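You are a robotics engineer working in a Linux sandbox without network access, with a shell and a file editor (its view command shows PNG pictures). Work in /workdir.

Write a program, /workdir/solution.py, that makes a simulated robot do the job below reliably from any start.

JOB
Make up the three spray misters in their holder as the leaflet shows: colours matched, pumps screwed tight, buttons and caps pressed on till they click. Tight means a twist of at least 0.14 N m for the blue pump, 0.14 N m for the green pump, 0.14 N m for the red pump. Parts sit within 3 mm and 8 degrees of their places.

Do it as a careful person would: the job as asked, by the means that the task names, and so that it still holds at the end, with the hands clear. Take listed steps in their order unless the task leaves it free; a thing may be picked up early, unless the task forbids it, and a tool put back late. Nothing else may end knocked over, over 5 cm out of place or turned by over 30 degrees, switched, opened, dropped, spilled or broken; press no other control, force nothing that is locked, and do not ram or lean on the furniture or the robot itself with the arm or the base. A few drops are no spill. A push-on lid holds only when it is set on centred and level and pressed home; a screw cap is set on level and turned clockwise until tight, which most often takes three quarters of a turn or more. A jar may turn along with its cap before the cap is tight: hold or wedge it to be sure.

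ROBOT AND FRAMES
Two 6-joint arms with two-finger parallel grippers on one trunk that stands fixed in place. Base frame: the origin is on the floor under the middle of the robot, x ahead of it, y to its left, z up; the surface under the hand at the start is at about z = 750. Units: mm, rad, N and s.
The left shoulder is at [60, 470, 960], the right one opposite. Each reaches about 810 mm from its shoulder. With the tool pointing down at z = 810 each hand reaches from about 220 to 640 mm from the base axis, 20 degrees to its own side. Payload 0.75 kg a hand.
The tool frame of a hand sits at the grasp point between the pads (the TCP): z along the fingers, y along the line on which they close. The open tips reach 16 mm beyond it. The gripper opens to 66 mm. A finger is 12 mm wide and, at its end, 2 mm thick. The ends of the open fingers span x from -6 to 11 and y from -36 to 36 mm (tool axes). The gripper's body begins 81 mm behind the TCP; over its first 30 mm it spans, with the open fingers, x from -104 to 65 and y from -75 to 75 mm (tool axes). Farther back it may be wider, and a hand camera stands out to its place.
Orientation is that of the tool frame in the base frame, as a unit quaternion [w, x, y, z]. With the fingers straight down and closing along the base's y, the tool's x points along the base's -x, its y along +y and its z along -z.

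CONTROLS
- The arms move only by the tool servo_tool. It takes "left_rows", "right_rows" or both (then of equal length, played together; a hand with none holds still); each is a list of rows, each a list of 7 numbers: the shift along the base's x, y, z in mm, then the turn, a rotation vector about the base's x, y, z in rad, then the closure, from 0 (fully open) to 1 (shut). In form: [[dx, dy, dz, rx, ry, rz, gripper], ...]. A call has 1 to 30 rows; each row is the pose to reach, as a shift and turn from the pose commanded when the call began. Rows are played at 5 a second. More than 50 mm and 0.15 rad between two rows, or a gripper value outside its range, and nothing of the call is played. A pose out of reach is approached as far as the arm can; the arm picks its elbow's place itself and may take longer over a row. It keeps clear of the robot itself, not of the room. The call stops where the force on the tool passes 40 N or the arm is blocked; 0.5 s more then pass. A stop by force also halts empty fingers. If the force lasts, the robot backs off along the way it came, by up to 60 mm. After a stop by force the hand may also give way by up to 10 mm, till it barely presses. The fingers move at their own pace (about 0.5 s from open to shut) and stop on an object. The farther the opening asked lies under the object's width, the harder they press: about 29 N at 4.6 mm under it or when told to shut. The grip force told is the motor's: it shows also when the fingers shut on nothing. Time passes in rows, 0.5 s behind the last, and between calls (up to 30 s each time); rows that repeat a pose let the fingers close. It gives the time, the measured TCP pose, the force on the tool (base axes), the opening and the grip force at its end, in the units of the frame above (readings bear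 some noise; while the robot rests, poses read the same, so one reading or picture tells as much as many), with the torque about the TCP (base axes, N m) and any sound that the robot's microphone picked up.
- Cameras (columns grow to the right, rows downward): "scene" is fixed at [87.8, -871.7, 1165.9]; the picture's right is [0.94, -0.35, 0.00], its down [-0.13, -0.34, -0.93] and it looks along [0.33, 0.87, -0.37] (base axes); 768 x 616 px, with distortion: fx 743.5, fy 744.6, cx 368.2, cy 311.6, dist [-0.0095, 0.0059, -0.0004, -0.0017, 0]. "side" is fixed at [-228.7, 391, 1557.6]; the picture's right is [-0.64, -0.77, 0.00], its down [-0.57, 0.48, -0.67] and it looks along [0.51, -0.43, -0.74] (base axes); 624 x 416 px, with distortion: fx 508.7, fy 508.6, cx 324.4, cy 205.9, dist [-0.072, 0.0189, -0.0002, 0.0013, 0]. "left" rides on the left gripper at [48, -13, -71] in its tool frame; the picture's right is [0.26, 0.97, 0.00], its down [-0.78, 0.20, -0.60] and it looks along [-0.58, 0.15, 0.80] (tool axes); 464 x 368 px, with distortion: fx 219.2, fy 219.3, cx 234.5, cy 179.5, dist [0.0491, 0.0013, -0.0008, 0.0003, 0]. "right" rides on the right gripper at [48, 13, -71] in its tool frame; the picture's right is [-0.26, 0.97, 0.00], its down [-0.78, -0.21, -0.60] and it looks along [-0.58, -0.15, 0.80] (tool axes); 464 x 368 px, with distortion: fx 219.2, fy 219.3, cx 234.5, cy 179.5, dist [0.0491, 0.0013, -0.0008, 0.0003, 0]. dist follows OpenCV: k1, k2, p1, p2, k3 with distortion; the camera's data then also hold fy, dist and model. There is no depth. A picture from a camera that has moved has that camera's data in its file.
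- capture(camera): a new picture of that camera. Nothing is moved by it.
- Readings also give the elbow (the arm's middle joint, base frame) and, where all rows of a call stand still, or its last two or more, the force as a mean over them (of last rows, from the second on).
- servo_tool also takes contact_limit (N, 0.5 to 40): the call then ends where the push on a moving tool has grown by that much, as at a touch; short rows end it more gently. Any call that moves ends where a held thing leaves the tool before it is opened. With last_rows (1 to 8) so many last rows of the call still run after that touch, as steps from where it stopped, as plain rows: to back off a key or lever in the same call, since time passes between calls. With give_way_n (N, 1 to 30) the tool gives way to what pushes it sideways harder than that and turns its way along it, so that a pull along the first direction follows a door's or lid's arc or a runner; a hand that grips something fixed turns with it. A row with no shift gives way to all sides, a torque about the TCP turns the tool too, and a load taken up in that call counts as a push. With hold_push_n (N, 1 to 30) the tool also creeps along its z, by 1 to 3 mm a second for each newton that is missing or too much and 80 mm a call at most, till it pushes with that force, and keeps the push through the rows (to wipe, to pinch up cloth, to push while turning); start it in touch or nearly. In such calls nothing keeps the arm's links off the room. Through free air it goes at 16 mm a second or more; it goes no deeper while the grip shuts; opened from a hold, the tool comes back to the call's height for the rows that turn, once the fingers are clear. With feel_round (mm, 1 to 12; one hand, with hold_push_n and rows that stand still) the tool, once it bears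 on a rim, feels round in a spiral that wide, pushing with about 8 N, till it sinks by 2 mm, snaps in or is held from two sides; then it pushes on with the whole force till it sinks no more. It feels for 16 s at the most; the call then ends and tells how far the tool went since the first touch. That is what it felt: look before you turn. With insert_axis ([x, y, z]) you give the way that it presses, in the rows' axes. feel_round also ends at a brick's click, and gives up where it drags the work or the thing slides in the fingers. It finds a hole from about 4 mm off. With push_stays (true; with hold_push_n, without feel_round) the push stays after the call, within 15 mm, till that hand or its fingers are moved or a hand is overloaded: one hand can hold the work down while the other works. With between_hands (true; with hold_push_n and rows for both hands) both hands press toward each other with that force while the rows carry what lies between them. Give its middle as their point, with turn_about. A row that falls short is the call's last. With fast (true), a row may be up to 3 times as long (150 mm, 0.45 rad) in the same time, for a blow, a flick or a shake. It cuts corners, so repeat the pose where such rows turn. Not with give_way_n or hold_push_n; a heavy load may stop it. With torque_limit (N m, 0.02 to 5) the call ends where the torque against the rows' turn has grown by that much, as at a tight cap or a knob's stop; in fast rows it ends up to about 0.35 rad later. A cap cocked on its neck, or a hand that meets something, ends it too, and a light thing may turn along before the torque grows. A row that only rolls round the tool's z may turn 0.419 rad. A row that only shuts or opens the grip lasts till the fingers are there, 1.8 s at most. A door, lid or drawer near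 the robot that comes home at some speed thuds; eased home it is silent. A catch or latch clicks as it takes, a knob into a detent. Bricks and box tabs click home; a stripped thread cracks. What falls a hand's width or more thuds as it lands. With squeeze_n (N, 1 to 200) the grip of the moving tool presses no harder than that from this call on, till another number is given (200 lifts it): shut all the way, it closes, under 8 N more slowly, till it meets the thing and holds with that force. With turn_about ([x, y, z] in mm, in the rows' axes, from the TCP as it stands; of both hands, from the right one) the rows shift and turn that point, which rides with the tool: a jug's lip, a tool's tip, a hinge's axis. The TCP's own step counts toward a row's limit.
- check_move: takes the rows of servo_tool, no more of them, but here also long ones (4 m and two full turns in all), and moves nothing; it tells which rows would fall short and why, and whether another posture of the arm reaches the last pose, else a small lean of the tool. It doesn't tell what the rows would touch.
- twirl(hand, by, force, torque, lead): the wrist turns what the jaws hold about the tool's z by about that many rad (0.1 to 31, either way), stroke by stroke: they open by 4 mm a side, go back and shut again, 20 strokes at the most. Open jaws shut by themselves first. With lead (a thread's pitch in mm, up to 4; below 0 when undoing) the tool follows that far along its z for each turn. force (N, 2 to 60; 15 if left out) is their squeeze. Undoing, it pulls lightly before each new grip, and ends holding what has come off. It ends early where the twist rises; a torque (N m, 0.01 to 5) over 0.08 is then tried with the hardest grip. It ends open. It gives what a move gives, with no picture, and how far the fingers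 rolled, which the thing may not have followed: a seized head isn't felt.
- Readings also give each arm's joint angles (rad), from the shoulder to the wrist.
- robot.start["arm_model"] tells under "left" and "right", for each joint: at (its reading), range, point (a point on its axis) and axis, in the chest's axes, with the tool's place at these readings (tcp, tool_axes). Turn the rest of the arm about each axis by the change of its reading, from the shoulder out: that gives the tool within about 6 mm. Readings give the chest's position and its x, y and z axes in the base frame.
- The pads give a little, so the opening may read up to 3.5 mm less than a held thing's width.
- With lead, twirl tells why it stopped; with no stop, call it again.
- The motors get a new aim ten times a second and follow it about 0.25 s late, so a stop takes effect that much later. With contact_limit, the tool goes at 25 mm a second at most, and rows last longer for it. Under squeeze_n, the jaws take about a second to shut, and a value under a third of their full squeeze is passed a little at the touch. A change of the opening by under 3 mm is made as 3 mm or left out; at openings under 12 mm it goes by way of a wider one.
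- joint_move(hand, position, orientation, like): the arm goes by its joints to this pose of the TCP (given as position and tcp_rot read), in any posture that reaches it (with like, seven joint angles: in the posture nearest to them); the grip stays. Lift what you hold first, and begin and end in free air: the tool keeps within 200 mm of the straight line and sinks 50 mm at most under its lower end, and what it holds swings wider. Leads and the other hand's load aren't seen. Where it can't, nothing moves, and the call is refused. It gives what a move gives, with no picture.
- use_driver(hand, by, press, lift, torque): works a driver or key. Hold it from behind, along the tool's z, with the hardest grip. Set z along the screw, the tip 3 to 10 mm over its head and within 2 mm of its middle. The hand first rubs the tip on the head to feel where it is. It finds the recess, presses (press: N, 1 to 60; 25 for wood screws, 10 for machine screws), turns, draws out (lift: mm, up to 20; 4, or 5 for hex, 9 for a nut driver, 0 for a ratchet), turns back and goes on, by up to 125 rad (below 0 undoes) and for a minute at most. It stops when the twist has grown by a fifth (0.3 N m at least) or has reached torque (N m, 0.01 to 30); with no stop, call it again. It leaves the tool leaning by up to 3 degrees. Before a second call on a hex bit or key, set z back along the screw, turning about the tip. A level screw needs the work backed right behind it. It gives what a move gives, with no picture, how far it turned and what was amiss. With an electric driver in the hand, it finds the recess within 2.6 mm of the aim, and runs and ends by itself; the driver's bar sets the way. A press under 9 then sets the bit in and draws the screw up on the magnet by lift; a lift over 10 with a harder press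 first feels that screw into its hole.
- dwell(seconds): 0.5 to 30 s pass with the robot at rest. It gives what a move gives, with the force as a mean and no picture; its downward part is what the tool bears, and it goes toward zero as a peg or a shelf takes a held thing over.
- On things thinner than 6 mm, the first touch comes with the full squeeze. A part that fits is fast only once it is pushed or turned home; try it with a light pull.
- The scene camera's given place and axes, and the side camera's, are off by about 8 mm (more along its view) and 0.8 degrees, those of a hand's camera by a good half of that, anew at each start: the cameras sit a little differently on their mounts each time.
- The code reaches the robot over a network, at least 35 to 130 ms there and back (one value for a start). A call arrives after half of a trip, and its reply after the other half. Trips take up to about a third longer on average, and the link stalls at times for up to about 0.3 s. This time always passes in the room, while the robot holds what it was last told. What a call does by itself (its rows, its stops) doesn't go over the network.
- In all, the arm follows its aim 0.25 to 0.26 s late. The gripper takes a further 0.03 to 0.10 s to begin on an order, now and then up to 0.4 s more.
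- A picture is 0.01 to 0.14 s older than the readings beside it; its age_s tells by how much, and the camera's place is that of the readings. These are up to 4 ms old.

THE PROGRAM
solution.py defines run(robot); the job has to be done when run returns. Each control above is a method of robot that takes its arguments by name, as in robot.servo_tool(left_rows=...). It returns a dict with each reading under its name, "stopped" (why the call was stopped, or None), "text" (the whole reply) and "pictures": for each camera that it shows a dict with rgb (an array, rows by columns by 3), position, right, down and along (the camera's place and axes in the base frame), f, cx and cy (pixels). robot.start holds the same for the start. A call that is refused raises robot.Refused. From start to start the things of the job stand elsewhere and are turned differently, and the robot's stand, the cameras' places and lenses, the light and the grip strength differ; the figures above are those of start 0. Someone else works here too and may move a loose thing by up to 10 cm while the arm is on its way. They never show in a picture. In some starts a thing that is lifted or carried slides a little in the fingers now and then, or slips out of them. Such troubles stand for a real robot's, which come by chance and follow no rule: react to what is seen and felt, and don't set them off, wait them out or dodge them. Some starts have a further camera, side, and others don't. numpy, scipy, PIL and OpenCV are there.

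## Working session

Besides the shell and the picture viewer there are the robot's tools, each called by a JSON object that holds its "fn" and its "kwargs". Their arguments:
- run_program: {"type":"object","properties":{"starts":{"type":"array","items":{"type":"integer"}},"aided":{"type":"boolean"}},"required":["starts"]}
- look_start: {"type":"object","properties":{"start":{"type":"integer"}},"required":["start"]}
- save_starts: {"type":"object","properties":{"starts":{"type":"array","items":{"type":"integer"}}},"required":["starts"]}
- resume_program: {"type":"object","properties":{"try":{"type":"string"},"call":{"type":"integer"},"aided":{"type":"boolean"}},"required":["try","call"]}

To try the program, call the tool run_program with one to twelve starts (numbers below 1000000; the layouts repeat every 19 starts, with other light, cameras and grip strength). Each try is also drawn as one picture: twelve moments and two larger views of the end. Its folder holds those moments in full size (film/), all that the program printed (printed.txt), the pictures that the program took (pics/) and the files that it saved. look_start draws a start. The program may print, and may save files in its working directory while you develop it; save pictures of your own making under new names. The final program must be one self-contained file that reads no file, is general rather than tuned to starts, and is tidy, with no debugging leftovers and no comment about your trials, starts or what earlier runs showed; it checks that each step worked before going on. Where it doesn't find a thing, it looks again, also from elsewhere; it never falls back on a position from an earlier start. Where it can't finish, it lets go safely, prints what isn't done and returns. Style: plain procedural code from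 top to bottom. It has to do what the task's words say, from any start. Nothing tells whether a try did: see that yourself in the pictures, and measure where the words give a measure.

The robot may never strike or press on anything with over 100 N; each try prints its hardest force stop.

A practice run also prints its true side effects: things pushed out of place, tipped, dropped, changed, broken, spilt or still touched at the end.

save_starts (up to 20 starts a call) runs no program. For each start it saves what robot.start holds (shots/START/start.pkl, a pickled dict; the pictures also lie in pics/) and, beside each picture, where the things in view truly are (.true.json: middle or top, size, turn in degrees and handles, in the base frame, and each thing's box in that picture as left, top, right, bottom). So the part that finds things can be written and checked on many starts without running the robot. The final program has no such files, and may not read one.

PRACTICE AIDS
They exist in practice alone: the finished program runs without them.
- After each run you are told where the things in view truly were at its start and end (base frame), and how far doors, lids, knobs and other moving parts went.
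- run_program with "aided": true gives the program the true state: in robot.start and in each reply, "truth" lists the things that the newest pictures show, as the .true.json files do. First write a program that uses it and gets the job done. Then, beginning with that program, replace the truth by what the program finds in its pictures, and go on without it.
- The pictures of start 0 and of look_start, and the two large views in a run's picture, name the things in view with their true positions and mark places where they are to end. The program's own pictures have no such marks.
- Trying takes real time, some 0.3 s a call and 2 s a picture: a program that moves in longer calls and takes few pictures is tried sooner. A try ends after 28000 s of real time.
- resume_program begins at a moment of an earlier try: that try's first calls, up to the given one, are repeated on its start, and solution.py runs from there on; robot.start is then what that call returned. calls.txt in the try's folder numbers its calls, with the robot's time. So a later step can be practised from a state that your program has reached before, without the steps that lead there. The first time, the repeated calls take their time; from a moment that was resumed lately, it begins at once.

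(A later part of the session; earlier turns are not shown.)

```bash
cd /workdir; cat src/c_vis.py src/d_look.py
```

```text
# ---------------------------------------------------------------- outlines
# An outline has a row for each edge point: place, tangent, way to the duller side, picture channel, weight.

def segment(a, b, out, channel, step=4., weight=1., trim=1.5):
    along = unit(b - a)
    n = max(2, round(np.linalg.norm(b - a) / step))
    return np.c_[np.linspace(a + along * trim, b - along * trim, n), np.tile([*along, *out, channel, weight], (n, 1))]


def rectangle(middle, size, sign, channel, step=4.):
    corners = middle + np.array([(-1, -1, 0), (1, -1, 0), (1, 1, 0), (-1, 1, 0)]) * [size[0] / 2, size[1] / 2, 0]
    return [segment(a, b, sign * np.cross(unit(b - a), UP), channel, step, trim=2.5)
            for a, b in zip(corners, np.roll(corners, -1, 0))]


def arc(radius, z, angles, sign, channel, weight=1.):
    out = np.c_[np.cos(angles), np.sin(angles), 0 * angles]
    return np.c_[radius * out + z * UP, np.cross(UP, out), sign * out, np.tile([channel, weight], (len(out), 1))]


def round_about(eye, radius, count):
    """Angles round the z axis, which of them face the eye, and the two at which a drum is grazed."""
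    half = np.arccos(min(1, radius / max(np.hypot(*eye[:2]), 1e-6)))
    angles = (np.arange(count) + .5) / count * 2 * np.pi - np.pi
    return heading(eye) + angles, np.abs(angles) < half, heading(eye) + np.array([-half, half] if half > .3 else [])


def drum_outline(eye, drum, channel, count=24, foot=1., top=1., sides=1., flare=0.):
    radius, z0, z1 = drum
    angles, near, grazed = round_about(eye, radius, count)
    edges = [arc(radius, z1, angles[near != (eye[2] > z1)], 1, channel, top),
             arc(radius + flare, z0, angles[near != (eye[2] < z0)], 1, channel, foot)]
    for angle in grazed if z1 - z0 > 4 else []:
        out = np.array([np.cos(angle), np.sin(angle), 0])
        edges.append(segment((radius + flare) * out + z0 * UP, radius * out + z1 * UP, out, channel, 3., sides))
    return edges


def holder_outline(eye):
    top, edges = HOLDER_SIZE[2], []
    for colour, x in POCKET_X.items():
        edges += rectangle([x, POCKET_Y, top], POCKET_SIZE, -1, GREY) + rectangle([x, LABEL_Y, top], LABEL_SIZE, 1, colour)
    return edges + [e for e in rectangle(top * UP, HOLDER_SIZE, -1, GREY, 6.) if (e[0, :3] - eye) @ e[0, 6:9] < 0]


def sleeve_outline(eye, colour):
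    half, edges = np.array([*BOTTLE_HALF, 0]), [np.zeros((0, 11))]
    for corner in (1, 1, 0), (-1, 1, 0), (-1, -1, 0), (1, -1, 0):
        middle = (half - BOTTLE_CORNER) * corner
        for angle in round_about(eye - middle, BOTTLE_CORNER, 1)[2]:
            out = np.array([np.cos(angle), np.sin(angle), 0])
            if min((out * corner)[:2]) > 0:
                foot = middle + BOTTLE_CORNER * out
                edges.append(segment(foot + SLEEVE[0] * UP, foot + SLEEVE[1] * UP, out, colour, 6., trim=5.))
    for out in np.vstack([np.eye(3)[:2], -np.eye(3)[:2]]):
        face, along = out * half, np.cross(UP, out) * (half - BOTTLE_CORNER)
        if (eye - face) @ out > 8:
            edges += [segment(face - along + z * UP, face + along + z * UP, way * UP, colour, 3., trim=0.)
                      for z, way in zip(SLEEVE, (-1, 1))]
    return edges


def outline(kind, colour, eye, lifted=False):
    """The edges of a thing as seen from this point of its own frame. Off its dark tray, a white part may be the duller side."""
    drums, white = DRUMS.get(kind), EITHER if lifted else GREY
    if kind == 'holder':
        edges = holder_outline(eye)
    elif kind == 'bottle':
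        edges = drum_outline(eye, drums[0], GREY, foot=0, top=.3, sides=0) + (sleeve_outline(eye, colour) if colour in COLOURS else [])
    elif kind == 'ring':
        angles, near, _ = round_about(eye, BORE[kind], 24)
        edges = drum_outline(eye, drums[0], colour, 32) \
            + [arc(BORE[kind], drums[0][2], angles[near], -1, colour), arc(BORE[kind], 0, angles[~near], -1, colour)]
    elif kind == 'tube':
        edges = drum_outline(eye, drums[0], white, foot=0, top=0, sides=.3 * lifted) + drum_outline(eye, drums[1], white, foot=0, top=0, sides=.5) \
            + [arc(drums[2][0], drums[2][2], round_about(eye, 0, 24)[0], 1, white if eye[2] > 300 else EITHER, .5)]
    elif kind == 'pump':
        edges = drum_outline(eye, drums[0], colour, 32) + drum_outline(eye, drums[1], colour, foot=0) \
            + drum_outline(eye, drums[2], white, 8, foot=0, top=.5, sides=1.)
    elif kind == 'cap':
        angles, near, _ = round_about(eye, drums[0][0], 24)
        edges = drum_outline(eye, drums[0], white, foot=1. if lifted else .3, sides=1. if lifted else .5, flare=.7) \
            + [arc(drums[0][0], drums[0][2], angles[near], 1, GREY, .7)]
    else:
        edges = drum_outline(eye, drums[0], white)
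    if kind in ('bottle', 'tube'):
        edges.append(arc(BORE[kind], drums[-1][2], round_about(eye, 0, 24)[0], -1, GREY))
    edges = np.vstack(edges)
    return edges[edges[:, 10] > 0]


def solids(kind):
    """What a thing hides, as (radius or half sizes, foot, top)."""
    if kind == 'holder':
        return [((HOLDER_SIZE[0] / 2, HOLDER_SIZE[1] / 2), 0., HOLDER_SIZE[2])]
    if kind == 'rack':
        return [((85., 12.), 0., 95.)]
    if kind == 'bottle':
        return [(BOTTLE_HALF, 0., 86.), (12., 86., 120.)]
    return DRUMS[kind]


def hidden(solid, eye, points, grow):
    size, z0, z1 = solid
    ray = points - eye
    ray[np.abs(ray) < 1e-9] = 1e-9
    slabs = [(2, z0, z1)] + ([] if np.isscalar(size) else [(k, -size[k], size[k]) for k in (0, 1)])
    spans = [np.sort([(low - grow - eye[k]) / ray[:, k], (high + grow - eye[k]) / ray[:, k]], 0) for k, low, high in slabs]
    if np.isscalar(size):
        a, b = ray[:, 0] ** 2 + ray[:, 1] ** 2, ray[:, :2] @ eye[:2]
        root = np.sqrt(np.maximum(b * b - a * (eye[:2] @ eye[:2] - (size + grow) ** 2), 0))
        spans.append([(-b - root) / a, (-b + root) / a])
    enter, leave = np.max(spans, 0)[0], np.min(spans, 0)[1]
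    return (enter < leave) & (leave > 0) & (enter < 1)


# ---------------------------------------------------------------- pictures

def pixels(lens, points):
    depth = np.maximum(points[..., 2], 1.)
    x, y = np.clip(points[..., 0] / depth, -2, 2), np.clip(points[..., 1] / depth, -2, 2)
    k1, k2, p1, p2, k3 = map(float, lens['dist'])
    r2 = x * x + y * y
    scale = 1 + r2 * (k1 + r2 * (k2 + r2 * k3))
    return np.stack([lens['f'] * (x * scale + 2 * p1 * x * y + p2 * (r2 + 2 * x * x)) + lens['cx'],
                     lens['fy'] * (y * scale + p1 * (r2 + 2 * y * y) + 2 * p2 * x * y) + lens['cy']], -1)


def sample(image, at):
    at = at.astype(np.float32)
    return cv2.remap(image, at[..., 0], at[..., 1], cv2.INTER_LINEAR, borderMode=cv2.BORDER_REPLICATE)


def channels(rgb):
    """Redness, greenness, blueness and brightness, with the brightest surfaces taken as white."""
    image = rgb.astype(np.float32)
    spots = cv2.blur(image, (5, 5))[::4, ::4].reshape(-1, 3)
    image *= 200 / np.maximum(np.median(spots[spots.min(1) >= np.percentile(spots.min(1), 90)], 0), 1)
    grey = image.mean(2, keepdims=True)
    return cv2.GaussianBlur(np.concatenate([1.5 * (image - grey), grey], 2), (0, 0), .7)


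def blind_spots(hand):
    """The picture's border and what the fingers cover."""
    mask = np.ones(hand.lens['rgb'].shape[:2], np.uint8)
    mask[1:-1, 1:-1] = 0
    face = np.vstack([np.linspace(TIP_A + EDGE_A * 60, TIP_A, 8), np.linspace(TIP_B, TIP_B + EDGE_B * 90, 10)]) + [0, hand.gap / 2, 0]
    for side in -1, 1:
        at = pixels(hand.lens, apply(inv(hand.mount), face * [1, side, 1]))
        far = at[0] + unit(at[0] - at[1]) * 400
        cv2.fillPoly(mask, [np.vstack([at, [at[-1, 0], 900], [far[0], 900], far]).round().astype(np.int32)], 1)
    return cv2.dilate(mask, np.ones((7, 7), np.uint8)).astype(np.float32)


def take_picture(world, hand):
    rgb = world.robot.capture(camera=hand.name)['pictures'][hand.name]['rgb']
    return Record(hand=hand, rgb=rgb, image=channels(rgb), blind=blind_spots(hand))


def camera_of(hand):
    return place_of(hand) @ hand.mount


def in_picture(lens, seen, edges):
    """Where the edges fall, their normals there, and how many pixels they move per mm in the camera's axes."""
    points = apply(seen, edges[:, :3])
    at = pixels(lens, points)
    slope = np.stack([pixels(lens, points + step) - at for step in .01 * np.eye(3)], -1) / .01
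    normal = unit(np.einsum('nij,nj->ni', slope, edges[:, 3:6] @ seen[:3, :3].T))[:, ::-1] * [1, -1]
    gain = np.einsum('ni,nij->nj', normal, slope)
    sign = np.sign(np.einsum('nj,nj->n', gain, edges[:, 6:9] @ seen[:3, :3].T))[:, None]
    return at, normal * sign, gain * sign


def find_edges(image, at, normal, channel, reach):
    """How far along its normal each edge is found, and how clearly."""
    steps = np.arange(-reach - 1.5, reach + 1.51, .5)
    rows = np.arange(len(at))
    line = at[:, None] + normal[:, None] * steps[:, None]
    across = (normal[:, ::-1] * [1, -1])[:, None]
    profile = sum(sample(image, line + across * k)[rows, :, np.minimum(channel, GREY).astype(int)] for k in (-1, 0, 1)) / 3
    fall = (profile[:, :-4] - profile[:, 4:]) / 2
    fall = np.where(channel[:, None] == EITHER, np.abs(fall), fall)
    peak = (fall[:, 1:-1] >= fall[:, :-2]) & (fall[:, 1:-1] > fall[:, 2:])
    score = peak * np.sqrt(np.maximum(fall[:, 1:-1], 0)) * np.exp(-.5 * (steps[3:-3] / reach) ** 2)
    best = score.argmax(1) + 1
    a, b, c = fall[rows, best - 1], fall[rows, best], fall[rows, best + 1]
    found = (score.max(1) > 0) & (b > 2)
    return found * (steps[2:-2][best] + .25 * (a - c) / np.minimum(a - 2 * b + c, -1e-6)), found * b * b / (b * b + 25)


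def fit_mount(hand, pictures):
    """Finds where the camera sits on the hand, from the open fingers against the brightest of these pictures."""
    grey = np.percentile([rgb.mean(2) for rgb in pictures], 85, axis=0).astype(np.float32)
    image = cv2.merge([cv2.GaussianBlur(grey, (0, 0), .8)] * 4)
    edges = []
    for side in -1, 1:
        a, b = (TIP_A + [0, OPEN / 2, 0]) * [1, side, 1], (TIP_B + [0, OPEN / 2, 0]) * [1, side, 1]
        edges += [segment(a, a + 40 * EDGE_A * [1, side, 1], [0, -side, 0], GREY, 2.5, trim=2.), segment(a, b, -UP, GREY, 2.5, trim=2.5),
                  segment(b, b + 62 * EDGE_B * [1, side, 1], [0, side, 0], GREY, 3., trim=3.)]
    edges = np.vstack(edges)
    normal = in_picture(hand.lens, inv(hand.mount), edges)[1]
    shifts = np.mgrid[-9:9.1:.75, -9:9.1:.75, -16:16.1:1.].reshape(3, -1).T
    at = pixels(hand.lens, apply(inv(hand.mount), edges[:, :3]) - shifts[:, None])
    soft = cv2.GaussianBlur(np.log(np.clip(grey, 30, 160)), (0, 0), 2)
    mount = hand.mount @ pose(shifts[(sample(soft, at - normal) - sample(soft, at + normal)).sum(1).argmax()])
    prior = np.diag(1 / np.r_[[4.] * 3, [.005] * 3] ** 2)
    for reach in 5, 4, 3, 2, 2, 2:
        at, normal, gain = in_picture(hand.lens, inv(mount), edges)
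        miss, clear = find_edges(image, at, normal, edges[:, 9], reach)
        gain = gain @ mount[:3, :3].T
        J = -np.c_[gain, np.cross(edges[:, :3] - mount[:3, 3], gain)]
        weight = clear * (at[:, 1] < len(grey) - 5) / (1 + (5 * miss / reach) ** 2) / .5 ** 2
        mount = nudged(mount, np.linalg.solve(J.T * weight @ J + prior, J.T * weight @ miss + prior @ between(mount, hand.mount)))
    hand.mount = mount


# ---------------------------------------------------------------- matching outlines to pictures

ON_TRAY = np.array([30., 30., .7, .004, .004, .2])
SLID_ON_TOP = np.array([3., 3., 0., 0., 0., .04])
SLID_IN_HAND = np.array([2., .3, 3., .02, .08, .06])
EDGE_ERROR = np.diag(np.r_[[.15] * 3, [.004] * 3] ** 2)
GOOD_SUPPORT = .55


def root_of(thing):
    return thing if thing.parent is None else root_of(thing.parent)


def visible_edges(world, view, kind, colour, T, thing=None):
    """The edges of a thing at T that this view can show, and their share of all its edges."""
    camera = camera_of(view.hand)
    eye = camera[:3, 3]
    edges = outline(kind, colour, apply(inv(T), eye), thing is not None and thing.parent is not None)
    points = apply(T, edges[:, :3])
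    beside = apply(T, edges[:, :3] + 1.2 * edges[:, 6:9])
    seen = apply(inv(camera), points)
    free = (seen[:, 2] > 20) & (sample(view.blind, pixels(view.hand.lens, seen)[None])[0] == 0)
    clear = np.ones(len(edges), bool)
    covers = [(kind, colour, T, -.4)] * (kind not in ('bottle', 'ring'))
    for other in world.things if free.any() else []:
        if other is not thing:
            joined = other.kind == 'holder' or thing is not None and root_of(other) is root_of(thing)
            covers.append((other.kind, other.colour, place_of(other), -.4 if joined else 1.))
    for other, shade, at, grow in covers:
        if np.linalg.norm(at[:2, 3] - T[:2, 3]) < 260:
            for solid in solids(other):
                free &= ~hidden(solid, apply(inv(at), eye), apply(inv(at), points), grow)
                if kind == 'pump' and other in ('pump', 'ring') and shade == colour:
                    clear &= (edges[:, 9] != colour) | ~hidden(solid, apply(inv(at), eye), apply(inv(at), 2 * beside - eye), 0.)
    return edges[free & clear], edges[free & clear, 10].sum() / max(edges[clear, 10].sum(), 1.)


def contrast(view, at, normal, edges):
    """How well each of many placings of an outline lies on edges of the picture, from -1 to 1."""
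    fall = sample(view.image, at - 1.2 * normal) - sample(view.image, at + 1.2 * normal)
    fall = fall[:, np.arange(len(edges)), np.minimum(edges[:, 9], GREY).astype(int)]
    fall = np.where(edges[:, 9] == EITHER, np.abs(fall), fall)
    weight = (sample(view.blind, at) == 0) * edges[:, 10]
    return (np.tanh(fall / 16) * weight).sum(1) / np.maximum(weight.sum(1), .7 * edges[:, 10].sum())


def match(view, T, edges, cov):
    """Fits edges to the picture, starting from T with this uncertainty.

    Gives the step found, the information and gradient that the picture holds on it, and the share of edges met.
    """
    lens, camera = view.hand.lens, camera_of(view.hand)
    step, shift, reaches = np.zeros(6), np.zeros(2), None
    while reaches != []:
        now = nudged(T, step)
        at, normal, gain = in_picture(lens, inv(camera) @ now, edges)
        gain = gain @ camera[:3, :3].T
        J = np.c_[gain, np.cross(edges[:, :3] @ now[:3, :3].T, gain)]
        if reaches is None:
            spread = np.sqrt(np.percentile(np.einsum('ni,ij,nj->n', J, cov, J), 90)) + .5
            reaches = [8, 8, 6, 4, 3, 2, 2] if spread > 8 and len(edges) > 100 else [4, 4, 3, 2, 2]
            span = min(round(2 * spread), 30)
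            shifts = 1.5 * np.mgrid[-span:span + 1, -span:span + 1].reshape(2, -1).T
            few = slice(None, None, len(edges) // 100 + 1)
            score = contrast(view, at[few] + shifts[:, None], normal[few], edges[few])
            shift = shifts[(score - .02 * (shifts ** 2).sum(1) / spread ** 2).argmax()]
        reach = reaches.pop(0)
        miss, clear = find_edges(view.image, at + shift, normal, edges[:, 9], reach)
        weight = clear * edges[:, 10] / (1 + (4 * miss / reach) ** 2) / (reach / 4) ** 2
        info, pull = J.T * weight @ J, J.T * weight @ (miss + normal @ shift + J @ step)
        step, shift = cov @ np.linalg.solve(np.eye(6) + info @ cov, pull), np.zeros(2)
    return step, info, pull, np.average((clear > .25) & (np.abs(miss) < .9), weights=edges[:, 10])


def observe(world, view, thing):
    """Measures one thing in a picture. Its support is left None where too little of it can be seen."""
    T, F = locate(world, thing)
    edges, share = visible_edges(world, view, thing.kind, thing.colour, T, thing)
    thing.support, distance = None, np.linalg.norm(T[:3, 3] - camera_of(view.hand)[:3, 3])
    if len(edges) < 12 or share < .3 or distance > 520:
        return
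    tool, G = locate(world, view.hand)
    F = F - carried(T[:3, 3] - tool[:3, 3]) @ G
    slide = SLID_IN_HAND if root_of(thing).kind == 'hand' else SLID_ON_TOP * (1 if thing.parent is None else .3)
    cov, slack = F @ world.cov @ F.T, F[:, thing.states] * slide ** 2 @ F[:, thing.states].T
    step, info, pull, thing.support = match(view, T, edges, cov + slack + EDGE_ERROR)
    if thing.support < GOOD_SUPPORT:
        thing.misses += thing.support < .35 and distance < 400
        return
    thing.hits, thing.misses = thing.hits + 1, 0

    def misfit(prior):
        A = np.eye(6) + info @ (prior + EDGE_ERROR)
        return np.linalg.slogdet(A)[1] - pull @ (prior + EDGE_ERROR) @ np.linalg.solve(A, pull)

    if misfit(cov) > misfit(cov + slack) + 12:
        loosen(world, thing, slide)
        cov = cov + slack
    gain = world.cov @ F.T @ np.linalg.inv(np.eye(6) + info @ (cov + EDGE_ERROR))
    world.cov = world.cov - gain @ info @ F @ world.cov
    world.cov = (world.cov + world.cov.T) / 2
    correct(world, gain @ pull)


def study(world, view):
    """Measures all known things in a picture, the most telling first."""
    order = ['holder', 'bottle', 'pump', 'ring', 'tube', 'button', 'cap']
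    for thing in sorted((t for t in world.things if t.kind in order), key=lambda t: order.index(t.kind)):
        observe(world, view, thing)
    return view


def look(world, hand):
    return study(world, take_picture(world, hand))


def seen(thing):
    return thing.support is not None and thing.support >= GOOD_SUPPORT


def gone(things):
    """Whether the last picture shows the place of these things without any of them."""
    supports = [t.support for t in things if t.support is not None]
    return bool(supports) and max(supports) < .3


# ---------------------------------------------------------------- finding things

def spots_on_level(view, z):
    """A point of the level z for every other pixel, as far as the table's working part goes."""
    lens, camera = view.hand.lens, camera_of(view.hand)
    v, u = np.nonzero(view.blind[::2, ::2] == 0)
    rays = np.c_[(2 * u - lens['cx']) / lens['f'], (2 * v - lens['cy']) / lens['fy'], np.ones(len(u))] @ camera[:3, :3].T
    rays = rays[unit(rays)[:, 2] < -.45]
    spots = camera[:3, 3] + rays * (z - camera[2, 3]) / rays[:, 2:]
    return spots[(spots[:, 0] > 150) & (spots[:, 0] < 720) & (np.abs(spots[:, 1]) < 680)]


def round_guesses(view, kind, colour, foot):
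    """The likeliest places of an upright round part whose foot is at this height."""
    lens, camera = view.hand.lens, camera_of(view.hand)
    top = DRUMS[kind][-1][2]
    if camera[2, 3] < foot + top + 30:
        return []
    spots = spots_on_level(view, foot + top)[:32000] - top * UP
    edges = outline(kind, colour, np.array([150., 0., 400.]))
    edges = edges[::len(edges) // 30 + 1]
    ahead = unit((camera[:3, 3] - spots) * [1, 1, 0])
    axes = np.stack([ahead, np.cross(UP, ahead), 0 * ahead + UP], 1) @ camera[:3, :3]
    axes, origins = axes.astype(np.float32), apply(inv(camera), spots).astype(np.float32)[:, None]
    at, along, out = [pixels(lens, origins + points.astype(np.float32) @ axes)
                      for points in (edges[:, :3], edges[:, :3] + .5 * edges[:, 3:6], edges[:, :3] + .5 * edges[:, 6:9])]
    normal = unit(along - at)[..., ::-1] * np.float32([1, -1])
    score = contrast(view, at, normal * np.sign((normal * (out - at)).sum(-1, keepdims=True)), edges) if len(spots) else []
    guesses = []
    while len(guesses) < 5 and len(spots) and score.max() > .35:
        guesses.append(pose(spots[score.argmax()]))
        score[np.linalg.norm(spots - guesses[-1][:3, 3], axis=1) < 20] = 0
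    return guesses


def sleeve_guess(world, view, T):
    """The colour and pose of the bottle whose neck was found at T."""
    best = (0., None, T)
    for colour in COLOURS:
        for yaw in np.radians(np.arange(0, 180, 6)):
            turned = T @ pose(R=rot(yaw * UP))
            edges = np.vstack(sleeve_outline(apply(inv(turned), camera_of(view.hand)[:3, 3]), colour))
            at, normal, _ = in_picture(view.hand.lens, inv(camera_of(view.hand)) @ turned, edges)
            score = contrast(view, at[None], normal[None], edges)[0] if len(edges) else 0
            if score > best[0]:
                best = (score, colour, turned)
    return best[1:]


def holder_guesses(view):
    """Two poses of the holder for each patch of colour that has a label's size."""
    grid = np.stack([*np.meshgrid(np.arange(150, 720, 2.), np.arange(-450, 450, 2.)), np.full((450, 285), TABLE + HOLDER_SIZE[2])], -1)
    at = pixels(view.hand.lens, apply(inv(camera_of(view.hand)), grid))
    level = cv2.blur(sample(view.image, at), (3, 3)) * (sample(view.blind, at) == 0)[..., None]
    guesses = []
    for colour, x in POCKET_X.items():
        for least in 8, 16:
            patches = ((level[..., colour] > least) & (level[..., :3].argmax(2) == colour)).astype(np.uint8)
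            patches = cv2.morphologyEx(patches, cv2.MORPH_CLOSE, np.ones((3, 3), np.uint8))
            for contour in cv2.findContours(patches, cv2.RETR_EXTERNAL, cv2.CHAIN_APPROX_SIMPLE)[0]:
                middle, size, angle = cv2.minAreaRect(2. * contour.astype(np.float32))
                if 55 < max(size) < 92 and 12 < min(size) < 32:
                    for yaw in np.radians(angle + 90 * (size[1] > size[0]) + np.array([0, 180])):
                        guesses.append(pose(grid[0, 0] * [1, 1, 0] + [*middle, TABLE], rot(yaw * UP)) @ pose([-x, -LABEL_Y, 0]))
    return guesses


def candidates(world, view, kind, colour):
    """Unknown things of a kind in this view as (support, colour, pose), the clearest first."""
    foot = dict(holder=TABLE, tube=760.5).get(kind, TRAY)
    if kind == 'holder':
        guesses = [(None, T) for T in holder_guesses(view)]
    elif kind == 'bottle':
        guesses = [sleeve_guess(world, view, T) for T in round_guesses(view, kind, None, foot)]
        guesses = [(c, T) for c, T in guesses if c is not None and colour in (c, None)]
    else:
        guesses = [(colour, T) for T in round_guesses(view, kind, colour, foot)]
    found = []
    for colour, T in guesses:
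        edges, share = visible_edges(world, view, kind, colour, T)
        if share > (.4 if kind in ('holder', 'bottle') else .6):
            spread = [6, 6, 12, .04, .04, .06] if kind == 'holder' else [2, 2, 6, .03, .03, .08]
            step, _, _, support = match(view, T, edges, np.diag(np.square(spread)))
            if support > GOOD_SUPPORT + .1:
                found.append((support, colour, nudged(T, step * [0, 0, 0, 0, 0, 1])))
    return sorted(found, key=lambda f: -f[0])
```

```bash
cd /workdir; cat src/e_move.py src/f_survey.py
```

```text
# ---------------------------------------------------------------- moving the arms

WRIST = np.array([0., 0., -200.])
SAFE_HEIGHT = 945.


def solve_joints(hand, T, q, model=true_chain):
    for _ in range(25):
        now, J = model(hand, q)
        change = np.linalg.solve(J[:, :6].T @ J[:, :6] + 1e-6 * np.eye(6), J[:, :6].T @ between(now, T))
        q = q + change * min(1, .4 / max(np.abs(change).max(), 1e-9))
        if np.abs(change).max() < 2e-5:
            return q
    return None


def joints_for(hand, T, margin=.1):
    """The readings at which the tool truly has pose T, or None where that is out of reach or near a joint's end."""
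    def bearings(tool):
        arm = heading(apply(tool, WRIST) - hand.shoulder)
        return np.array([arm, wrapped(heading(tool[:3, 1]) - np.pi / 2 - arm)])

    q = np.array([0, .6, 1.2, 0, 1.2, 0])
    q[[0, 5]] = hand.at[[0, 5]] + np.sign(hand.axes[[0, 5], 2]) * (bearings(T) - bearings(hand.tool))
    q = solve_joints(hand, T, q) if np.linalg.norm(apply(T, WRIST) - hand.shoulder) < 620 else None
    if q is None or (q < hand.range[:, 0] + margin * np.array([1, 1, 2.5, 1, 1, 1])).any() \
            or (q > hand.range[:, 1] - margin * np.array([1, .4, 1, 1, 1, 1])).any():
        return None
    return q


def within_reach(hand, T):
    """T, drawn level toward the shoulder as far as needed."""
    inward = unit((hand.shoulder - apply(T, WRIST)) * [1, 1, 0])
    for distance in np.arange(0, 400, 6.):
        near = nudged(T, np.r_[distance * inward, 0, 0, 0])
        if joints_for(hand, near) is not None:
            return near
    return place_of(hand)


def after_call(world, reply):
    world.reply = reply
    world.clicks += bool(re.search(r'heard:.*(snap|click)', reply['text']))
    for hand in world.hands:
        take_readings(world, hand, reply)
    return reply


def play_of(hand, q):
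    """How far friction lets each joint stay behind its command."""
    return np.array([.003, 2.7e-5 * abs(chain(hand, q)[1][2, 1]), .003, .002, .003, .002])


def check_hold(world, hand):
    part = hand.held
    if part is not None and hand.gap < GRIP_WIDTH[part.kind] - 7:
        hand.held = None
        lose_track(world, part, 'it has left the fingers', place_of(hand) @ part.T)


def lose_track(world, part, why, last=None):
    world.hint = (place_of(part) if last is None else last)[:3, 3]
    forget(world, part)
    raise Setback(why)


def line(A, B, shift=25., turn=.2):
    step = between(A, B)
    count = int(max(np.linalg.norm(step[:3]) / shift, np.linalg.norm(step[3:]) / turn)) + 1
    return [nudged(A, step * k / count) for k in range(1, count + 1)]


def send(world, hand, poses, **options):
    """Commands these poses, one a row, with more rows where two lie far apart."""
    hand.parked = False
    poses = [T for A, B in zip([hand.sent] + poses, poses) for T in line(A, B, 48., .145)]
    for first in range(0, len(poses), 30):
        batch = poses[first:first + 30]
        rows = np.round([[*between(hand.sent, T), hand.closure] for T in batch], 5).tolist()
        reply = after_call(world, world.robot.servo_tool(**{hand.name + '_rows': rows}, **options))
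        hand.sent = chain(hand, hand.q)[0] if reply['stopped'] else batch[-1]
        check_hold(world, hand)
        if reply['stopped']:
            raise Setback(reply['stopped'])


def lag_of(hand):
    aim = solve_joints(hand, hand.sent, hand.q, chain)
    return np.zeros(6) if aim is None else aim - hand.q


def follow(world, hand, path):
    """Runs through joint readings, each joint commanded beyond its aim by the lag it has when it moves that way."""
    before, last, lag, way = hand.q, hand.q, lag_of(hand), np.zeros(6)
    poses = []
    for q in path:
        moves = np.abs(q - last) > 1e-3
        way, last = np.where(moves, np.sign(q - last), way), np.where(moves, q, last)
        lag = np.where(moves, hand.sag + way * play_of(hand, q), lag)
        poses.append(chain(hand, np.clip(q + lag, hand.range[:, 0] + .01, hand.range[:, 1] - .005))[0])
    send(world, hand, poses + poses[-1:])
    lag, play = lag_of(hand), play_of(hand, hand.q)
    hand.sag += .6 * np.where(np.abs(hand.q - before) > .02, np.clip(lag - way * play - hand.sag, -.015, .015), 0)
    hand.way = way[0] or hand.way


def paced(hand, corners, speed):
    """Rows along straight lines in joint space, starting and ending gently."""
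    corners = np.array([hand.q, *corners])
    fine = np.vstack([np.linspace(a, b, 3 + int(np.abs(b - a).max() / .08))[:-1] for a, b in zip(corners, corners[1:])] + [corners[-1]])
    poses = [chain(hand, q)[0] for q in fine]
    steps = np.array([between(a, b) for a, b in zip(poses, poses[1:])])
    along = np.r_[0, np.cumsum(np.maximum(np.linalg.norm(steps[:, :3], axis=1) / speed, np.linalg.norm(steps[:, 3:], axis=1) / .11))]
    marks = [0.]
    while marks[-1] < along[-1] - 1e-9:
        marks.append(min(along[-1], marks[-1] + min(1, .4 + .5 * marks[-1], .25 + .45 * (along[-1] - marks[-1]))))
    return np.transpose([np.interp(marks[1:] or [0.], along, joint) for joint in fine.T])


def joints_along(hand, poses):
    return [joints_for(hand, T if joints_for(hand, T, .05) is not None else within_reach(hand, T), .05) for T in poses]


def move(world, hand, T, speed=20.):
    """Goes straight to T."""
    corners = [q for q in joints_along(hand, line(place_of(hand), T)) if q is not None]
    follow(world, hand, paced(hand, corners, speed))


def limited(v, most):
    return v * min(1, most / max(np.linalg.norm(v), 1e-9))


def step(world, hand, miss, rise, turn, lever):
    """One short shift up or down that also works off a level miss. While the lifting joints keep their way, they obey closely."""
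    outward = apply(place_of(hand), PAD) - hand.shoulder
    across = unit(np.cross(hand.axes[0], outward))
    miss, turn = limited(miss * [1, 1, 0], 15), limited(turn, .08)
    aside = miss @ across
    along = miss - aside * across
    shift = along * (.45 if np.linalg.norm(along) < 1 else .75) + rise * UP - np.cross(turn, lever)
    if abs(aside) > .35:
        slack = 0 if np.sign(aside) == hand.way else .003 * np.hypot(*outward[:2])
        hand.way = np.sign(aside)
        shift += (.8 * aside + hand.way * slack) * across
    send(world, hand, [nudged(hand.sent, np.r_[shift, turn])] * 2)


def resync(world, hand):
    """After a call that moves the command by itself, this gives it a known value again. The hand must be in free air."""
    x, y, z, w = Rotation.from_matrix(hand.sent[:3, :3]).as_quat()
    after_call(world, world.robot.joint_move(hand=hand.name, position=hand.sent[:3, 3].tolist(), orientation=[w, x, y, z]))


def travel(world, hand, T):
    """Goes to T over the top of everything on the table, once the other hand is out of the way."""
    for other in world.hands:
        if other is not hand and not other.parked:
            park(world, other)
    fly(world, hand, T)


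def fly(world, hand, T):
    here = place_of(hand)
    hang = 16. if hand.held is None else here[2, 3] - place_of(hand.held)[2, 3]
    height = (SAFE_HEIGHT if hang < 60 else SAFE_HEIGHT - 45) + hang
    high_here, high_there = (raised(A, max(0, height - A[2, 3])) for A in (here, T))
    poses = line(here, high_here) + [high_there] + line(high_there, T)
    follow(world, hand, paced(hand, [q for q in joints_along(hand, poses) if q is not None], 36.))


def park(world, hand):
    fly(world, hand, hand_pose([280, hand.shoulder[1] * .95, 1030], 0.))
    hand.parked = True


def set_fingers(world, hand, gap, squeeze=200.):
    hand.closure = float(np.clip(1 - gap / OPEN, 0, 1))
    send(world, hand, [hand.sent] * (3 if squeeze == 200 else 7), squeeze_n=squeeze)


# ---------------------------------------------------------------- surveying and searching

COLOURED = ('bottle', 'ring', 'pump')
# Where a hand looks from: x, y toward its own side, azimuth, tilt.
OUTLOOKS = [(300, 130, -.6, 0), (300, 370, 0, 0), (440, 420, .3, -.2), (440, 200, -.5, -.2), (380, 40, -1., .15)]
GRID = np.stack(np.broadcast_arrays(*np.mgrid[100:720:5., -450:450:5.], TABLE), -1)


def known(world, kind, colour=None):
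    return [t for t in world.things if t.kind == kind and colour in (None, t.colour)]


def near_any(point, spots):
    return any(np.linalg.norm((point - spot)[:2]) < 190 for spot in spots)


def add_found(world, view, kind, colour, spread, spots=None):
    """Takes the new things of a kind that this view shows near these spots into the filter."""
    for support, colour, T in candidates(world, view, kind, colour):
        taken = any(t.kind == kind and (kind == 'holder' or colour is not None and t.colour == colour)
                    or t.kind in DRUMS and np.linalg.norm((place_of(t) - T)[:2, 3]) < 18 for t in world.things)
        if not taken and (spots is None or near_any(T[:3, 3], spots)):
            thing = new_thing(world, kind, colour, T, spread)
            observe(world, view, thing)
            if not seen(thing):
                forget(world, thing)


def find_missing(world, view, kinds, spots=None):
    for kind in kinds:
        for colour in COLOURS if kind in ('ring', 'pump') else [None]:
            if len(known(world, kind, colour)) < (1 if kind == 'holder' or colour is not None else 3):
                add_found(world, view, kind, colour, ON_TRAY * ([1, 1, 0, 0, 0, 1] if kind == 'holder' else 1), spots)


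def forget_ghosts(world, misses):
    for thing in world.things[:]:
        if thing.parent is None and thing is not world.holder and thing.misses >= misses(thing):
            forget(world, thing)


def outlook_poses(hand):
    side = np.sign(hand.shoulder[1])
    return [hand_pose([x, side * y, 1020], side * azimuth, tilt) for x, y, azimuth, tilt in OUTLOOKS]


def table_shades(world, view):
    """The brightness of the table's level at each point of the grid that this view shows."""
    camera = camera_of(view.hand)
    at = pixels(view.hand.lens, apply(inv(camera), GRID))
    unseen = sample(view.blind, at) > 0
    for thing in known(world, 'holder'):
        back = inv(place_of(thing))
        unseen |= hidden(solids('holder')[0], apply(back, camera[:3, 3]), apply(back, GRID.reshape(-1, 3)), 3.).reshape(unseen.shape)
    return np.where(unseen, np.nan, sample(view.image, at)[..., GREY])


def survey(world, hand, marker, kinds):
    """Looks over the table from this hand's side; that also tells how its camera sits and how its readings err.

    The markers, which are easy to see, show where the tray with the other kinds is.
    """
    shots = []
    for T in outlook_poses(hand):
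        travel(world, hand, nudged(T, np.r_[world.chance.uniform(-15, 15, 2) * world.attempt, 0, 0, 0, 0]))
        shots.append((world.reply, take_picture(world, hand)))
    fit_mount(hand, [view.rgb for _, view in shots])
    spots = None
    for wanted in [marker], [marker] + kinds:
        for reply, view in shots:
            take_readings(world, hand, reply)
            view.blind = blind_spots(hand)
            study(world, view)
            find_missing(world, view, ['holder'])
            find_missing(world, view, wanted, spots)
            forget_ghosts(world, lambda thing: max(thing.hits, 1))
            if spots is not None:
                world.shades.append(table_shades(world, view))
        if not known(world, marker):
            raise Setback(f'no {marker} is to be seen')
        spots = [np.median([place_of(t)[:3, 3] for t in known(world, marker)], 0)]
        forget_ghosts(world, lambda thing: 0 if thing.kind == marker and not near_any(thing.T[:3, 3], spots) else 9)
    world.trays.update({kind: spots[0] for kind in wanted})


def add_rack(world):
    places = [place_of(tube)[:3, 3] for tube in known(world, 'tube')]
    if len(places) > 1:
        a, b = max(((a, b) for a in places for b in places), key=lambda ends: np.linalg.norm(ends[0] - ends[1]))
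        new_thing(world, 'rack', None, pose([*(a + b)[:2] / 2, TRAY], rot(heading(b - a) * UP)), np.zeros(6))


def nearest_hand(world, point):
    return min(world.hands, key=lambda hand: np.linalg.norm((point - hand.shoulder)[:2]))


def search_poses(world, spots):
    """Poses to look from: round each of these spots, then all over the table."""
    for spot in spots:
        hand = nearest_hand(world, spot)
        for turn in 0., .9, -.9:
            azimuth = heading(spot - hand.shoulder) + turn
            yield hand, hand_pose([spot[0] - 40 * np.cos(azimuth), spot[1] - 40 * np.sin(azimuth), SAFE_HEIGHT + 10], azimuth)
    for hand in world.hands:
        for T in outlook_poses(hand):
            yield hand, T


def view_from(world, hand, T):
    hand.closure = 0. if hand.held is None else hand.closure
    travel(world, hand, T)
    return look(world, hand)


def loose_part(world, kind, colour):
    """A part that is still to be fitted, seen from two places. It is looked for where it was last, on its tray, then all over."""
    colour, tray = colour if kind in COLOURED else None, world.trays[kind]
    spots = [world.hint] * (world.hint is not None) + [tray + [dx, 0, 0] for dx in ((60, 0) if kind in ('bottle', 'tube') else (-50, 30))]
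    poses = search_poses(world, spots)
    while True:
        forget_ghosts(world, lambda thing: 1 if thing.kind == kind else 2)
        parts = [t for t in known(world, kind, colour) if t.parent is None and t.hits > 1]
        if parts:
            return max(parts, key=lambda t: t.hits)
        hand, T = next(poses, (None, None))
        if hand is None:
            raise Setback('it is not to be found')
        add_found(world, view_from(world, hand, T), kind, colour, ON_TRAY * [1, 1, 3.5, 1, 1, 1], spots[:-2] + [tray])


def spot_holder(world, view):
    """Looks for the holder all over this picture; what stands in it goes along."""
    holder = world.holder
    others, world.things = world.things, [t for t in world.things if root_of(t) is not holder]
    found = candidates(world, view, 'holder', None)
    world.things = others
    if found:
        reset(world, holder, found[0][2], ON_TRAY * [.3, .3, 0, 0, 0, .4], None)
        study(world, view)
    return bool(found) and seen(holder)


def find_holder(world, view):
    """Finds the holder anew where this view does not show it as expected."""
    poses = search_poses(world, [place_of(world.holder)[:3, 3]])
    while not (seen(world.holder) or spot_holder(world, view)):
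        hand, T = next(poses, (None, None))
        if hand is None:
            raise Setback('the holder is not to be found')
        view = view_from(world, hand, T)
```

```bash
cd /workdir; cat src/g_ops.py
```

```text
# ---------------------------------------------------------------- choosing the hand's poses

GRIP_HEIGHT = dict(bottle=110., ring=8.6, tube=112., pump=10.5, button=11.5, cap=20.)
GRIP_WIDTH = dict(bottle=24., ring=35., tube=23., pump=29.4, button=13.6, cap=23.)
# The height of a part's foot in its bottle's frame, or a bottle's in the holder's.
SEAT = dict(bottle=12., ring=94., tube=7.5, pump=105.5, button=136., cap=124.5)
# Heights over the seat: where the part begins to go in, down to which it is led, and above which a stop is a miss.
ENTRY = dict(bottle=22., ring=26., tube=113., pump=17., button=7., cap=27.)
REST = dict(bottle=0., ring=1., tube=7.5, pump=4., button=1., cap=1.5)
STUCK = dict(bottle=9., ring=12., tube=24., pump=11., button=4., cap=5.5)
TORQUE, THREAD_PITCH = .25, 3.
ANY_TURN, HALF_TURNS = np.radians(np.arange(0, 360, 15)), np.array([0, np.pi])


def gripper_points(gap):
    def box(x, y, z):
        return np.mgrid[x[0]:x[1]:complex(0, 2 + abs(x[1] - x[0]) // 12), y[0]:y[1]:complex(0, 2 + abs(y[1] - y[0]) // 12), z:z:1j].reshape(3, -1).T

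    points = [box((-24, 24), (-75, 75), -81), box((35, 66), (-32, 32), -72), box((35, 66), (-32, 32), -92),
              box((-104, -50), (-24, 24), -88), box((-28, 28), (-30, 30), -135)]
    for side in -1, 1:
        for k in np.linspace(0, 1, 7):
            points.append(box((-2 - 22 * k, 8 + 16 * k), (side * gap / 2, side * (gap / 2 + 3 + 32 * k)), 16 - 68 * k))
    return np.vstack(points)


def clearance(world, points, but):
    """How near these points come to any known thing but those named."""
    least = 50.
    for thing in world.things:
        at = place_of(thing)
        if all(thing is not b for b in but) and root_of(thing).kind != 'hand' and np.linalg.norm(at[:2, 3] - points[0, :2]) < 350:
            p = apply(inv(at), points)
            for size, z0, z1 in solids(thing.kind):
                aside = np.hypot(p[:, 0], p[:, 1]) - size if np.isscalar(size) else (np.abs(p[:, :2]) - size).max(1)
                least = min(least, np.maximum(aside, p[:, 2] - z1).min())
    return least


def swivel_of(hand, T):
    return wrapped(heading(T[:3, 1]) - np.pi / 2 - heading(T[:3, 3] - hand.shoulder))


def usable(world, hand, poses, lift, gap, but, margin=.18):
    """The indices of the poses that the hand reaches, also that far above, without meeting anything; the easiest first."""
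    points = gripper_points(gap)
    room = [clearance(world, apply(T, points), but) for T in poses]
    for k in np.argsort([abs(swivel_of(hand, T)) + max(0, 14 - r) / 6 for T, r in zip(poses, room)]):
        if room[k] > 20 * margin and all(joints_for(hand, raised(poses[k], height), margin) is not None for height in (lift, 0)):
            yield k


def grip_point(thing):
    return apply(place_of(thing), GRIP_HEIGHT[thing.kind] * UP)


def grip_pose(part, azimuth, tilt):
    """A pump is taken on the axis that the wrist rolls about."""
    return hand_pose(grip_point(part), azimuth, tilt) @ pose([2.5 * (part.kind == 'pump'), 0, 0])


def seat_of(world, kind, colour):
    """What a part sits on, and its pose there."""
    if kind == 'bottle':
        return world.holder, pose([POCKET_X[colour], POCKET_Y, SEAT[kind]])
    return world.fitted['bottle', colour], pose(SEAT[kind] * UP)


def seat_place(world, kind, colour):
    parent, local = seat_of(world, kind, colour)
    return place_of(parent) @ local


def stack_on(world, parent):
    return [] if parent is None or parent is world.holder else [parent] + [t for t in world.things if t.parent is parent]


def hover_of(kind):
    return ENTRY[kind] + (14. if kind == 'tube' else 24.)


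def lift_of(part):
    return 105. if part.kind == 'tube' else 45.


def turn_at_seat(world, hand, kind, colour, grasp, margin=.18):
    """The turn on its seat with which a part, lying so in the hand, is best put there; None where there is none."""
    turns = HALF_TURNS if kind == 'bottle' else ANY_TURN
    poses = [seat_place(world, kind, colour) @ pose(R=rot(turn * UP)) @ inv(grasp) for turn in turns]
    but = stack_on(world, seat_of(world, kind, colour)[0])
    return next((turns[k] for k in usable(world, hand, poses, hover_of(kind) - 8, GRIP_WIDTH[kind] + 16, but, margin)), None)


def plan_grip(world, part, colour, tilts):
    """The hand, azimuth and least tilt with which a part can be taken and put on the seat of this colour, or None."""
    for tilt in np.radians(tilts):
        for hand in sorted(world.hands, key=lambda h: np.linalg.norm(grip_point(part) - h.shoulder)):
            reach = max(np.linalg.norm((p - hand.shoulder)[:2]) for p in (grip_point(part), seat_place(world, part.kind, colour)[:3, 3]))
            if reach > 610 + 220 * np.sin(tilt):
                continue
            azimuths = ANY_TURN + heading(grip_point(part) - hand.shoulder)
            poses = [grip_pose(part, azimuth, tilt) for azimuth in azimuths]
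            for k in usable(world, hand, poses, lift_of(part), GRIP_WIDTH[part.kind] + 20, [part] + stack_on(world, part.parent)):
                if turn_at_seat(world, hand, part.kind, colour, inv(poses[k]) @ place_of(part)) is not None:
                    return hand, azimuths[k], tilt
                if part.kind != 'bottle':
                    break
    return None


# ---------------------------------------------------------------- picking and placing

def lower(world, hand, goal, point, until=0., looks=(), watch=(), longest=6., push=8.):
    """Steps down till this point of the hand is that high over its place in the pose goal(), looking at the given heights.

    It ends early at a click or where something bears the hand up with that push, and gives the height reached.
    The watched things have to stay in their places.
    """
    def height():
        return (apply(place_of(hand), point) - apply(goal(), point))[2]

    looks, behind, clicks = list(looks), 0., world.clicks
    for count in range(60):
        if looks and height() < looks[0]:
            looks = [mark for mark in looks if mark < height() - 1]
            look(world, hand)
            if gone(watch):
                raise Setback('it has been moved')
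        here, left = place_of(hand), height() - until
        if left < .6 or world.clicks > clicks:
            break
        drop, turn = min(left, np.clip(.3 * left, 1.8, longest)), between(here, goal())[3:]
        turn = turn * (left > 10 and count % 2 and np.linalg.norm(turn) > .013)
        miss = apply(goal(), point) - apply(here, point)
        step(world, hand, miss, -drop, turn, here[:3, :3] @ point)
        went = left + until - height()
        behind = max(0, behind + .85 * drop - max(went, 0))
        trace(world, hand, miss, drop, went, behind)
        if behind > 12 + push or hand.force[2] > push and went < .5 * drop:
            break
    return height()


def lift(world, hand, height):
    """Goes straight up, in steps that keep the held part on its line."""
    start, point = place_of(hand), (hand.held.T[:3, 3] + PAD) / 2
    move(world, hand, raised(start, 4), 3.)
    for count in range(30):
        here = place_of(hand)
        miss, turn = apply(raised(start, height), point) - apply(here, point), between(here, start)[3:]
        if miss[2] < 3:
            break
        step(world, hand, miss, min(miss[2], 5 + 3 * count, 14), turn * (count % 2 and np.linalg.norm(turn) > .013), here[:3, :3] @ point)


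def take_in_hand(world, hand, part):
    """The closed fingers have centred the part and lined it up; the rest of its pose in the hand is as last seen."""
    part.home = part.parent, part.T
    T = inv(place_of(hand)) @ place_of(part)
    axis, grip = T[:3, 2], apply(T, GRIP_HEIGHT[part.kind] * UP)
    R = rot(np.cross(axis, unit(axis * [1, 0, 1]))) @ T[:3, :3]
    reset(world, part, pose(grip * [1, 0, 1] - R[:, 2] * GRIP_HEIGHT[part.kind], R), [1., .5, 1., .01, .02, .05], hand)
    hand.held = part


def pick(world, hand, part, azimuth, tilt):
    def goal():
        return grip_pose(part, azimuth, tilt)

    if part.parent is None:
        loosen(world, part, SLID_ON_TOP * [1, 1, 0, 0, 0, .5])
    part.hits, world.hint = 0, place_of(part)[:3, 3]
    view_from(world, hand, raised(goal(), 45))
    if not seen(part):
        move(world, hand, raised(goal(), 30))
        look(world, hand)
    if not part.hits:
        lose_track(world, part, 'it is not where it was')
    hand.closure = max(0., 1 - (GRIP_WIDTH[part.kind] + 20) / OPEN)
    if lower(world, hand, goal, PAD, looks=[26, 6], watch=[part], longest=8.) > 4:
        raise Setback('something is in the way of the hand')
    set_fingers(world, hand, 0, 9. if part.kind == 'tube' else 200.)
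    D('gap', hand.gap)
    if abs(hand.gap - GRIP_WIDTH[part.kind] + 1.5) > 4.5:
        set_fingers(world, hand, GRIP_WIDTH[part.kind] + 20)
        lose_track(world, part, 'the fingers have missed it')
    guided = part.kind == 'tube' or part.parent is not None
    take_in_hand(world, hand, part)
    if guided:
        lift(world, hand, lift_of(part))
    else:
        look(world, hand)
        move(world, hand, raised(place_of(hand), 25), 8.)
    look(world, hand)


def let_go(world, hand, parent, T, spread):
    part, hand.held = hand.held, None
    reset(world, part, T, spread, parent)
    set_fingers(world, hand, GRIP_WIDTH[part.kind] + 16)
    move(world, hand, raised(place_of(hand), 35), 12.)
    look(world, hand)


def put(world, hand, colour):
    """Leads the held part onto the seat of this colour, presses it home if it is a button or a cap, and lets go."""
    part, kind = hand.held, hand.held.kind
    parent, local = seat_of(world, kind, colour)
    turn = next((t for margin in (.15, .06) if (t := turn_at_seat(world, hand, kind, colour, part.T, margin)) is not None), None)
    if turn is None:
        put_back(world, hand)
        raise Setback('its seat is out of reach with this grip')
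    local = local @ pose(R=rot(turn * UP))

    def goal():
        return place_of(parent) @ pose([*aside, 0]) @ local @ inv(part.T)

    aside, entry, clicks = (0., 0.), ENTRY[kind], world.clicks
    if parent is not world.holder:
        loosen(world, parent, [.3, .3, 0, .003, .003, .01])
    view = view_from(world, hand, raised(goal(), hover_of(kind)))
    stand = [world.holder] + stack_on(world, parent)
    if not any(map(seen, stand)) and any(thing.support is not None for thing in stand):
        find_holder(world, view)
        raise Setback('the holder has been moved')
    for aside in (0., 0.), (0., 0.), (.8, 0.), (-.4, .7), (-.4, -.7):
        height = lower(world, hand, goal, part.T[:3, 3], entry + 1, [entry + 14, entry + 5], stand)
        if height < entry + 3:
            height = lower(world, hand, goal, part.T[:3, 3], REST[kind], [entry + 2] + [14.] * (kind == 'cap'), longest=8. if kind == 'tube' else 3.)
        D('LOWERED', nm(part), round(height, 1), hand.force)
        if kind in ('button', 'cap') and height < STUCK[kind] and world.clicks == clicks:
            height = lower(world, hand, goal, part.T[:3, 3], -8., longest=2., push=28.)
            D('PRESSED', round(height, 1), hand.force)
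        if world.clicks > clicks if kind in ('button', 'cap') else height < STUCK[kind]:
            part.clicked = world.clicks > clicks
            ease(world, hand)
            let_go(world, hand, parent, raised(local, 5. * (kind == 'pump')), [.5, .5, 2.5, .02, .02, .03])
            return
        lift(world, hand, entry + 18 - height)
        look(world, hand)
    raise Setback('it does not go onto its seat')


def ease(world, hand):
    """Takes the push off, so that the hand does not plunge when it opens."""
    for _ in range(8):
        if hand.force[2] > 5:
            step(world, hand, np.zeros(3), min(hand.force[2] / 2.5, 6), np.zeros(3), PAD)


def put_back(world, hand):
    part = hand.held
    parent, T = part.home

    def goal():
        return place_of(parent) @ T @ inv(part.T)

    view_from(world, hand, raised(goal(), lift_of(part)))
    lower(world, hand, goal, part.T[:3, 3], .5)
    let_go(world, hand, parent, T, [2., 2., 1., .01, .01, .05])


def screw_tight(world, pump):
    """Turns the pump, a stretch at a time and centred anew for each, till it has twice borne the torque."""
    def effort(hand):
        return max(np.linalg.norm((grip_point(pump) - hand.shoulder)[:2]), 520 + 10 * hand.parked)

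    for hand in sorted(world.hands, key=effort):
        azimuths = ANY_TURN + heading(grip_point(pump) - hand.shoulder)
        k = next(usable(world, hand, [grip_pose(pump, a, 0.) for a in azimuths], 15., 45., stack_on(world, pump.parent), .1), None)
        if k is not None:
            break
    else:
        raise Setback('no hand reaches it upright')

    def goal():
        return grip_pose(pump, azimuths[k], 0.)

    stand, tight = [world.holder] + stack_on(world, pump.parent), 0
    view = view_from(world, hand, raised(goal(), 35))
    if gone(stand):
        find_holder(world, view)
        raise Setback('the holder has been moved')
    for _ in range(9):
        hand.closure = 1 - 46 / OPEN
        if lower(world, hand, goal, PAD, looks=[14, 6], watch=stand) > 4:
            raise Setback('something is in the way of the hand')
        sag, before = hand.sag.copy(), between(chain(hand, hand.q)[0], hand.sent)
        reply = after_call(world, world.robot.twirl(hand=hand.name, by=5., force=15., torque=TORQUE, lead=THREAD_PITCH))
        hand.sent, hand.closure, off = nudged(chain(hand, hand.q)[0], before), 1 - 46 / OPEN, (place_of(hand) - goal())[:3, 3]
        move(world, hand, raised(goal(), 24))
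        hand.sag, was = sag, place_of(hand)
        resync(world, hand)
        loosen(world, pump, [0, 0, 2., 0, 0, 0])
        look(world, hand)
        why = reply['stopped'] or ''
        borne = re.search(r'about ([\d.]+) N m', why)
        firm = 'torque asked for' in why or borne is not None and float(borne.group(1)) > TORQUE * .8
        tight = tight + 1 if firm and pump.T[2, 3] < SEAT['pump'] + 1.5 else 0
        D('TWIRL', hand.name, extra(reply)[:120], pump.T[:3, 3], off, 'resync', between(was, place_of(hand)) * [1, 1, 1, 57, 57, 57], 'miss', between(raised(goal(), 24), place_of(hand)) * [1, 1, 1, 57, 57, 57], tight)
        if tight == 2:
            return
    raise Setback('it does not get tight')
```

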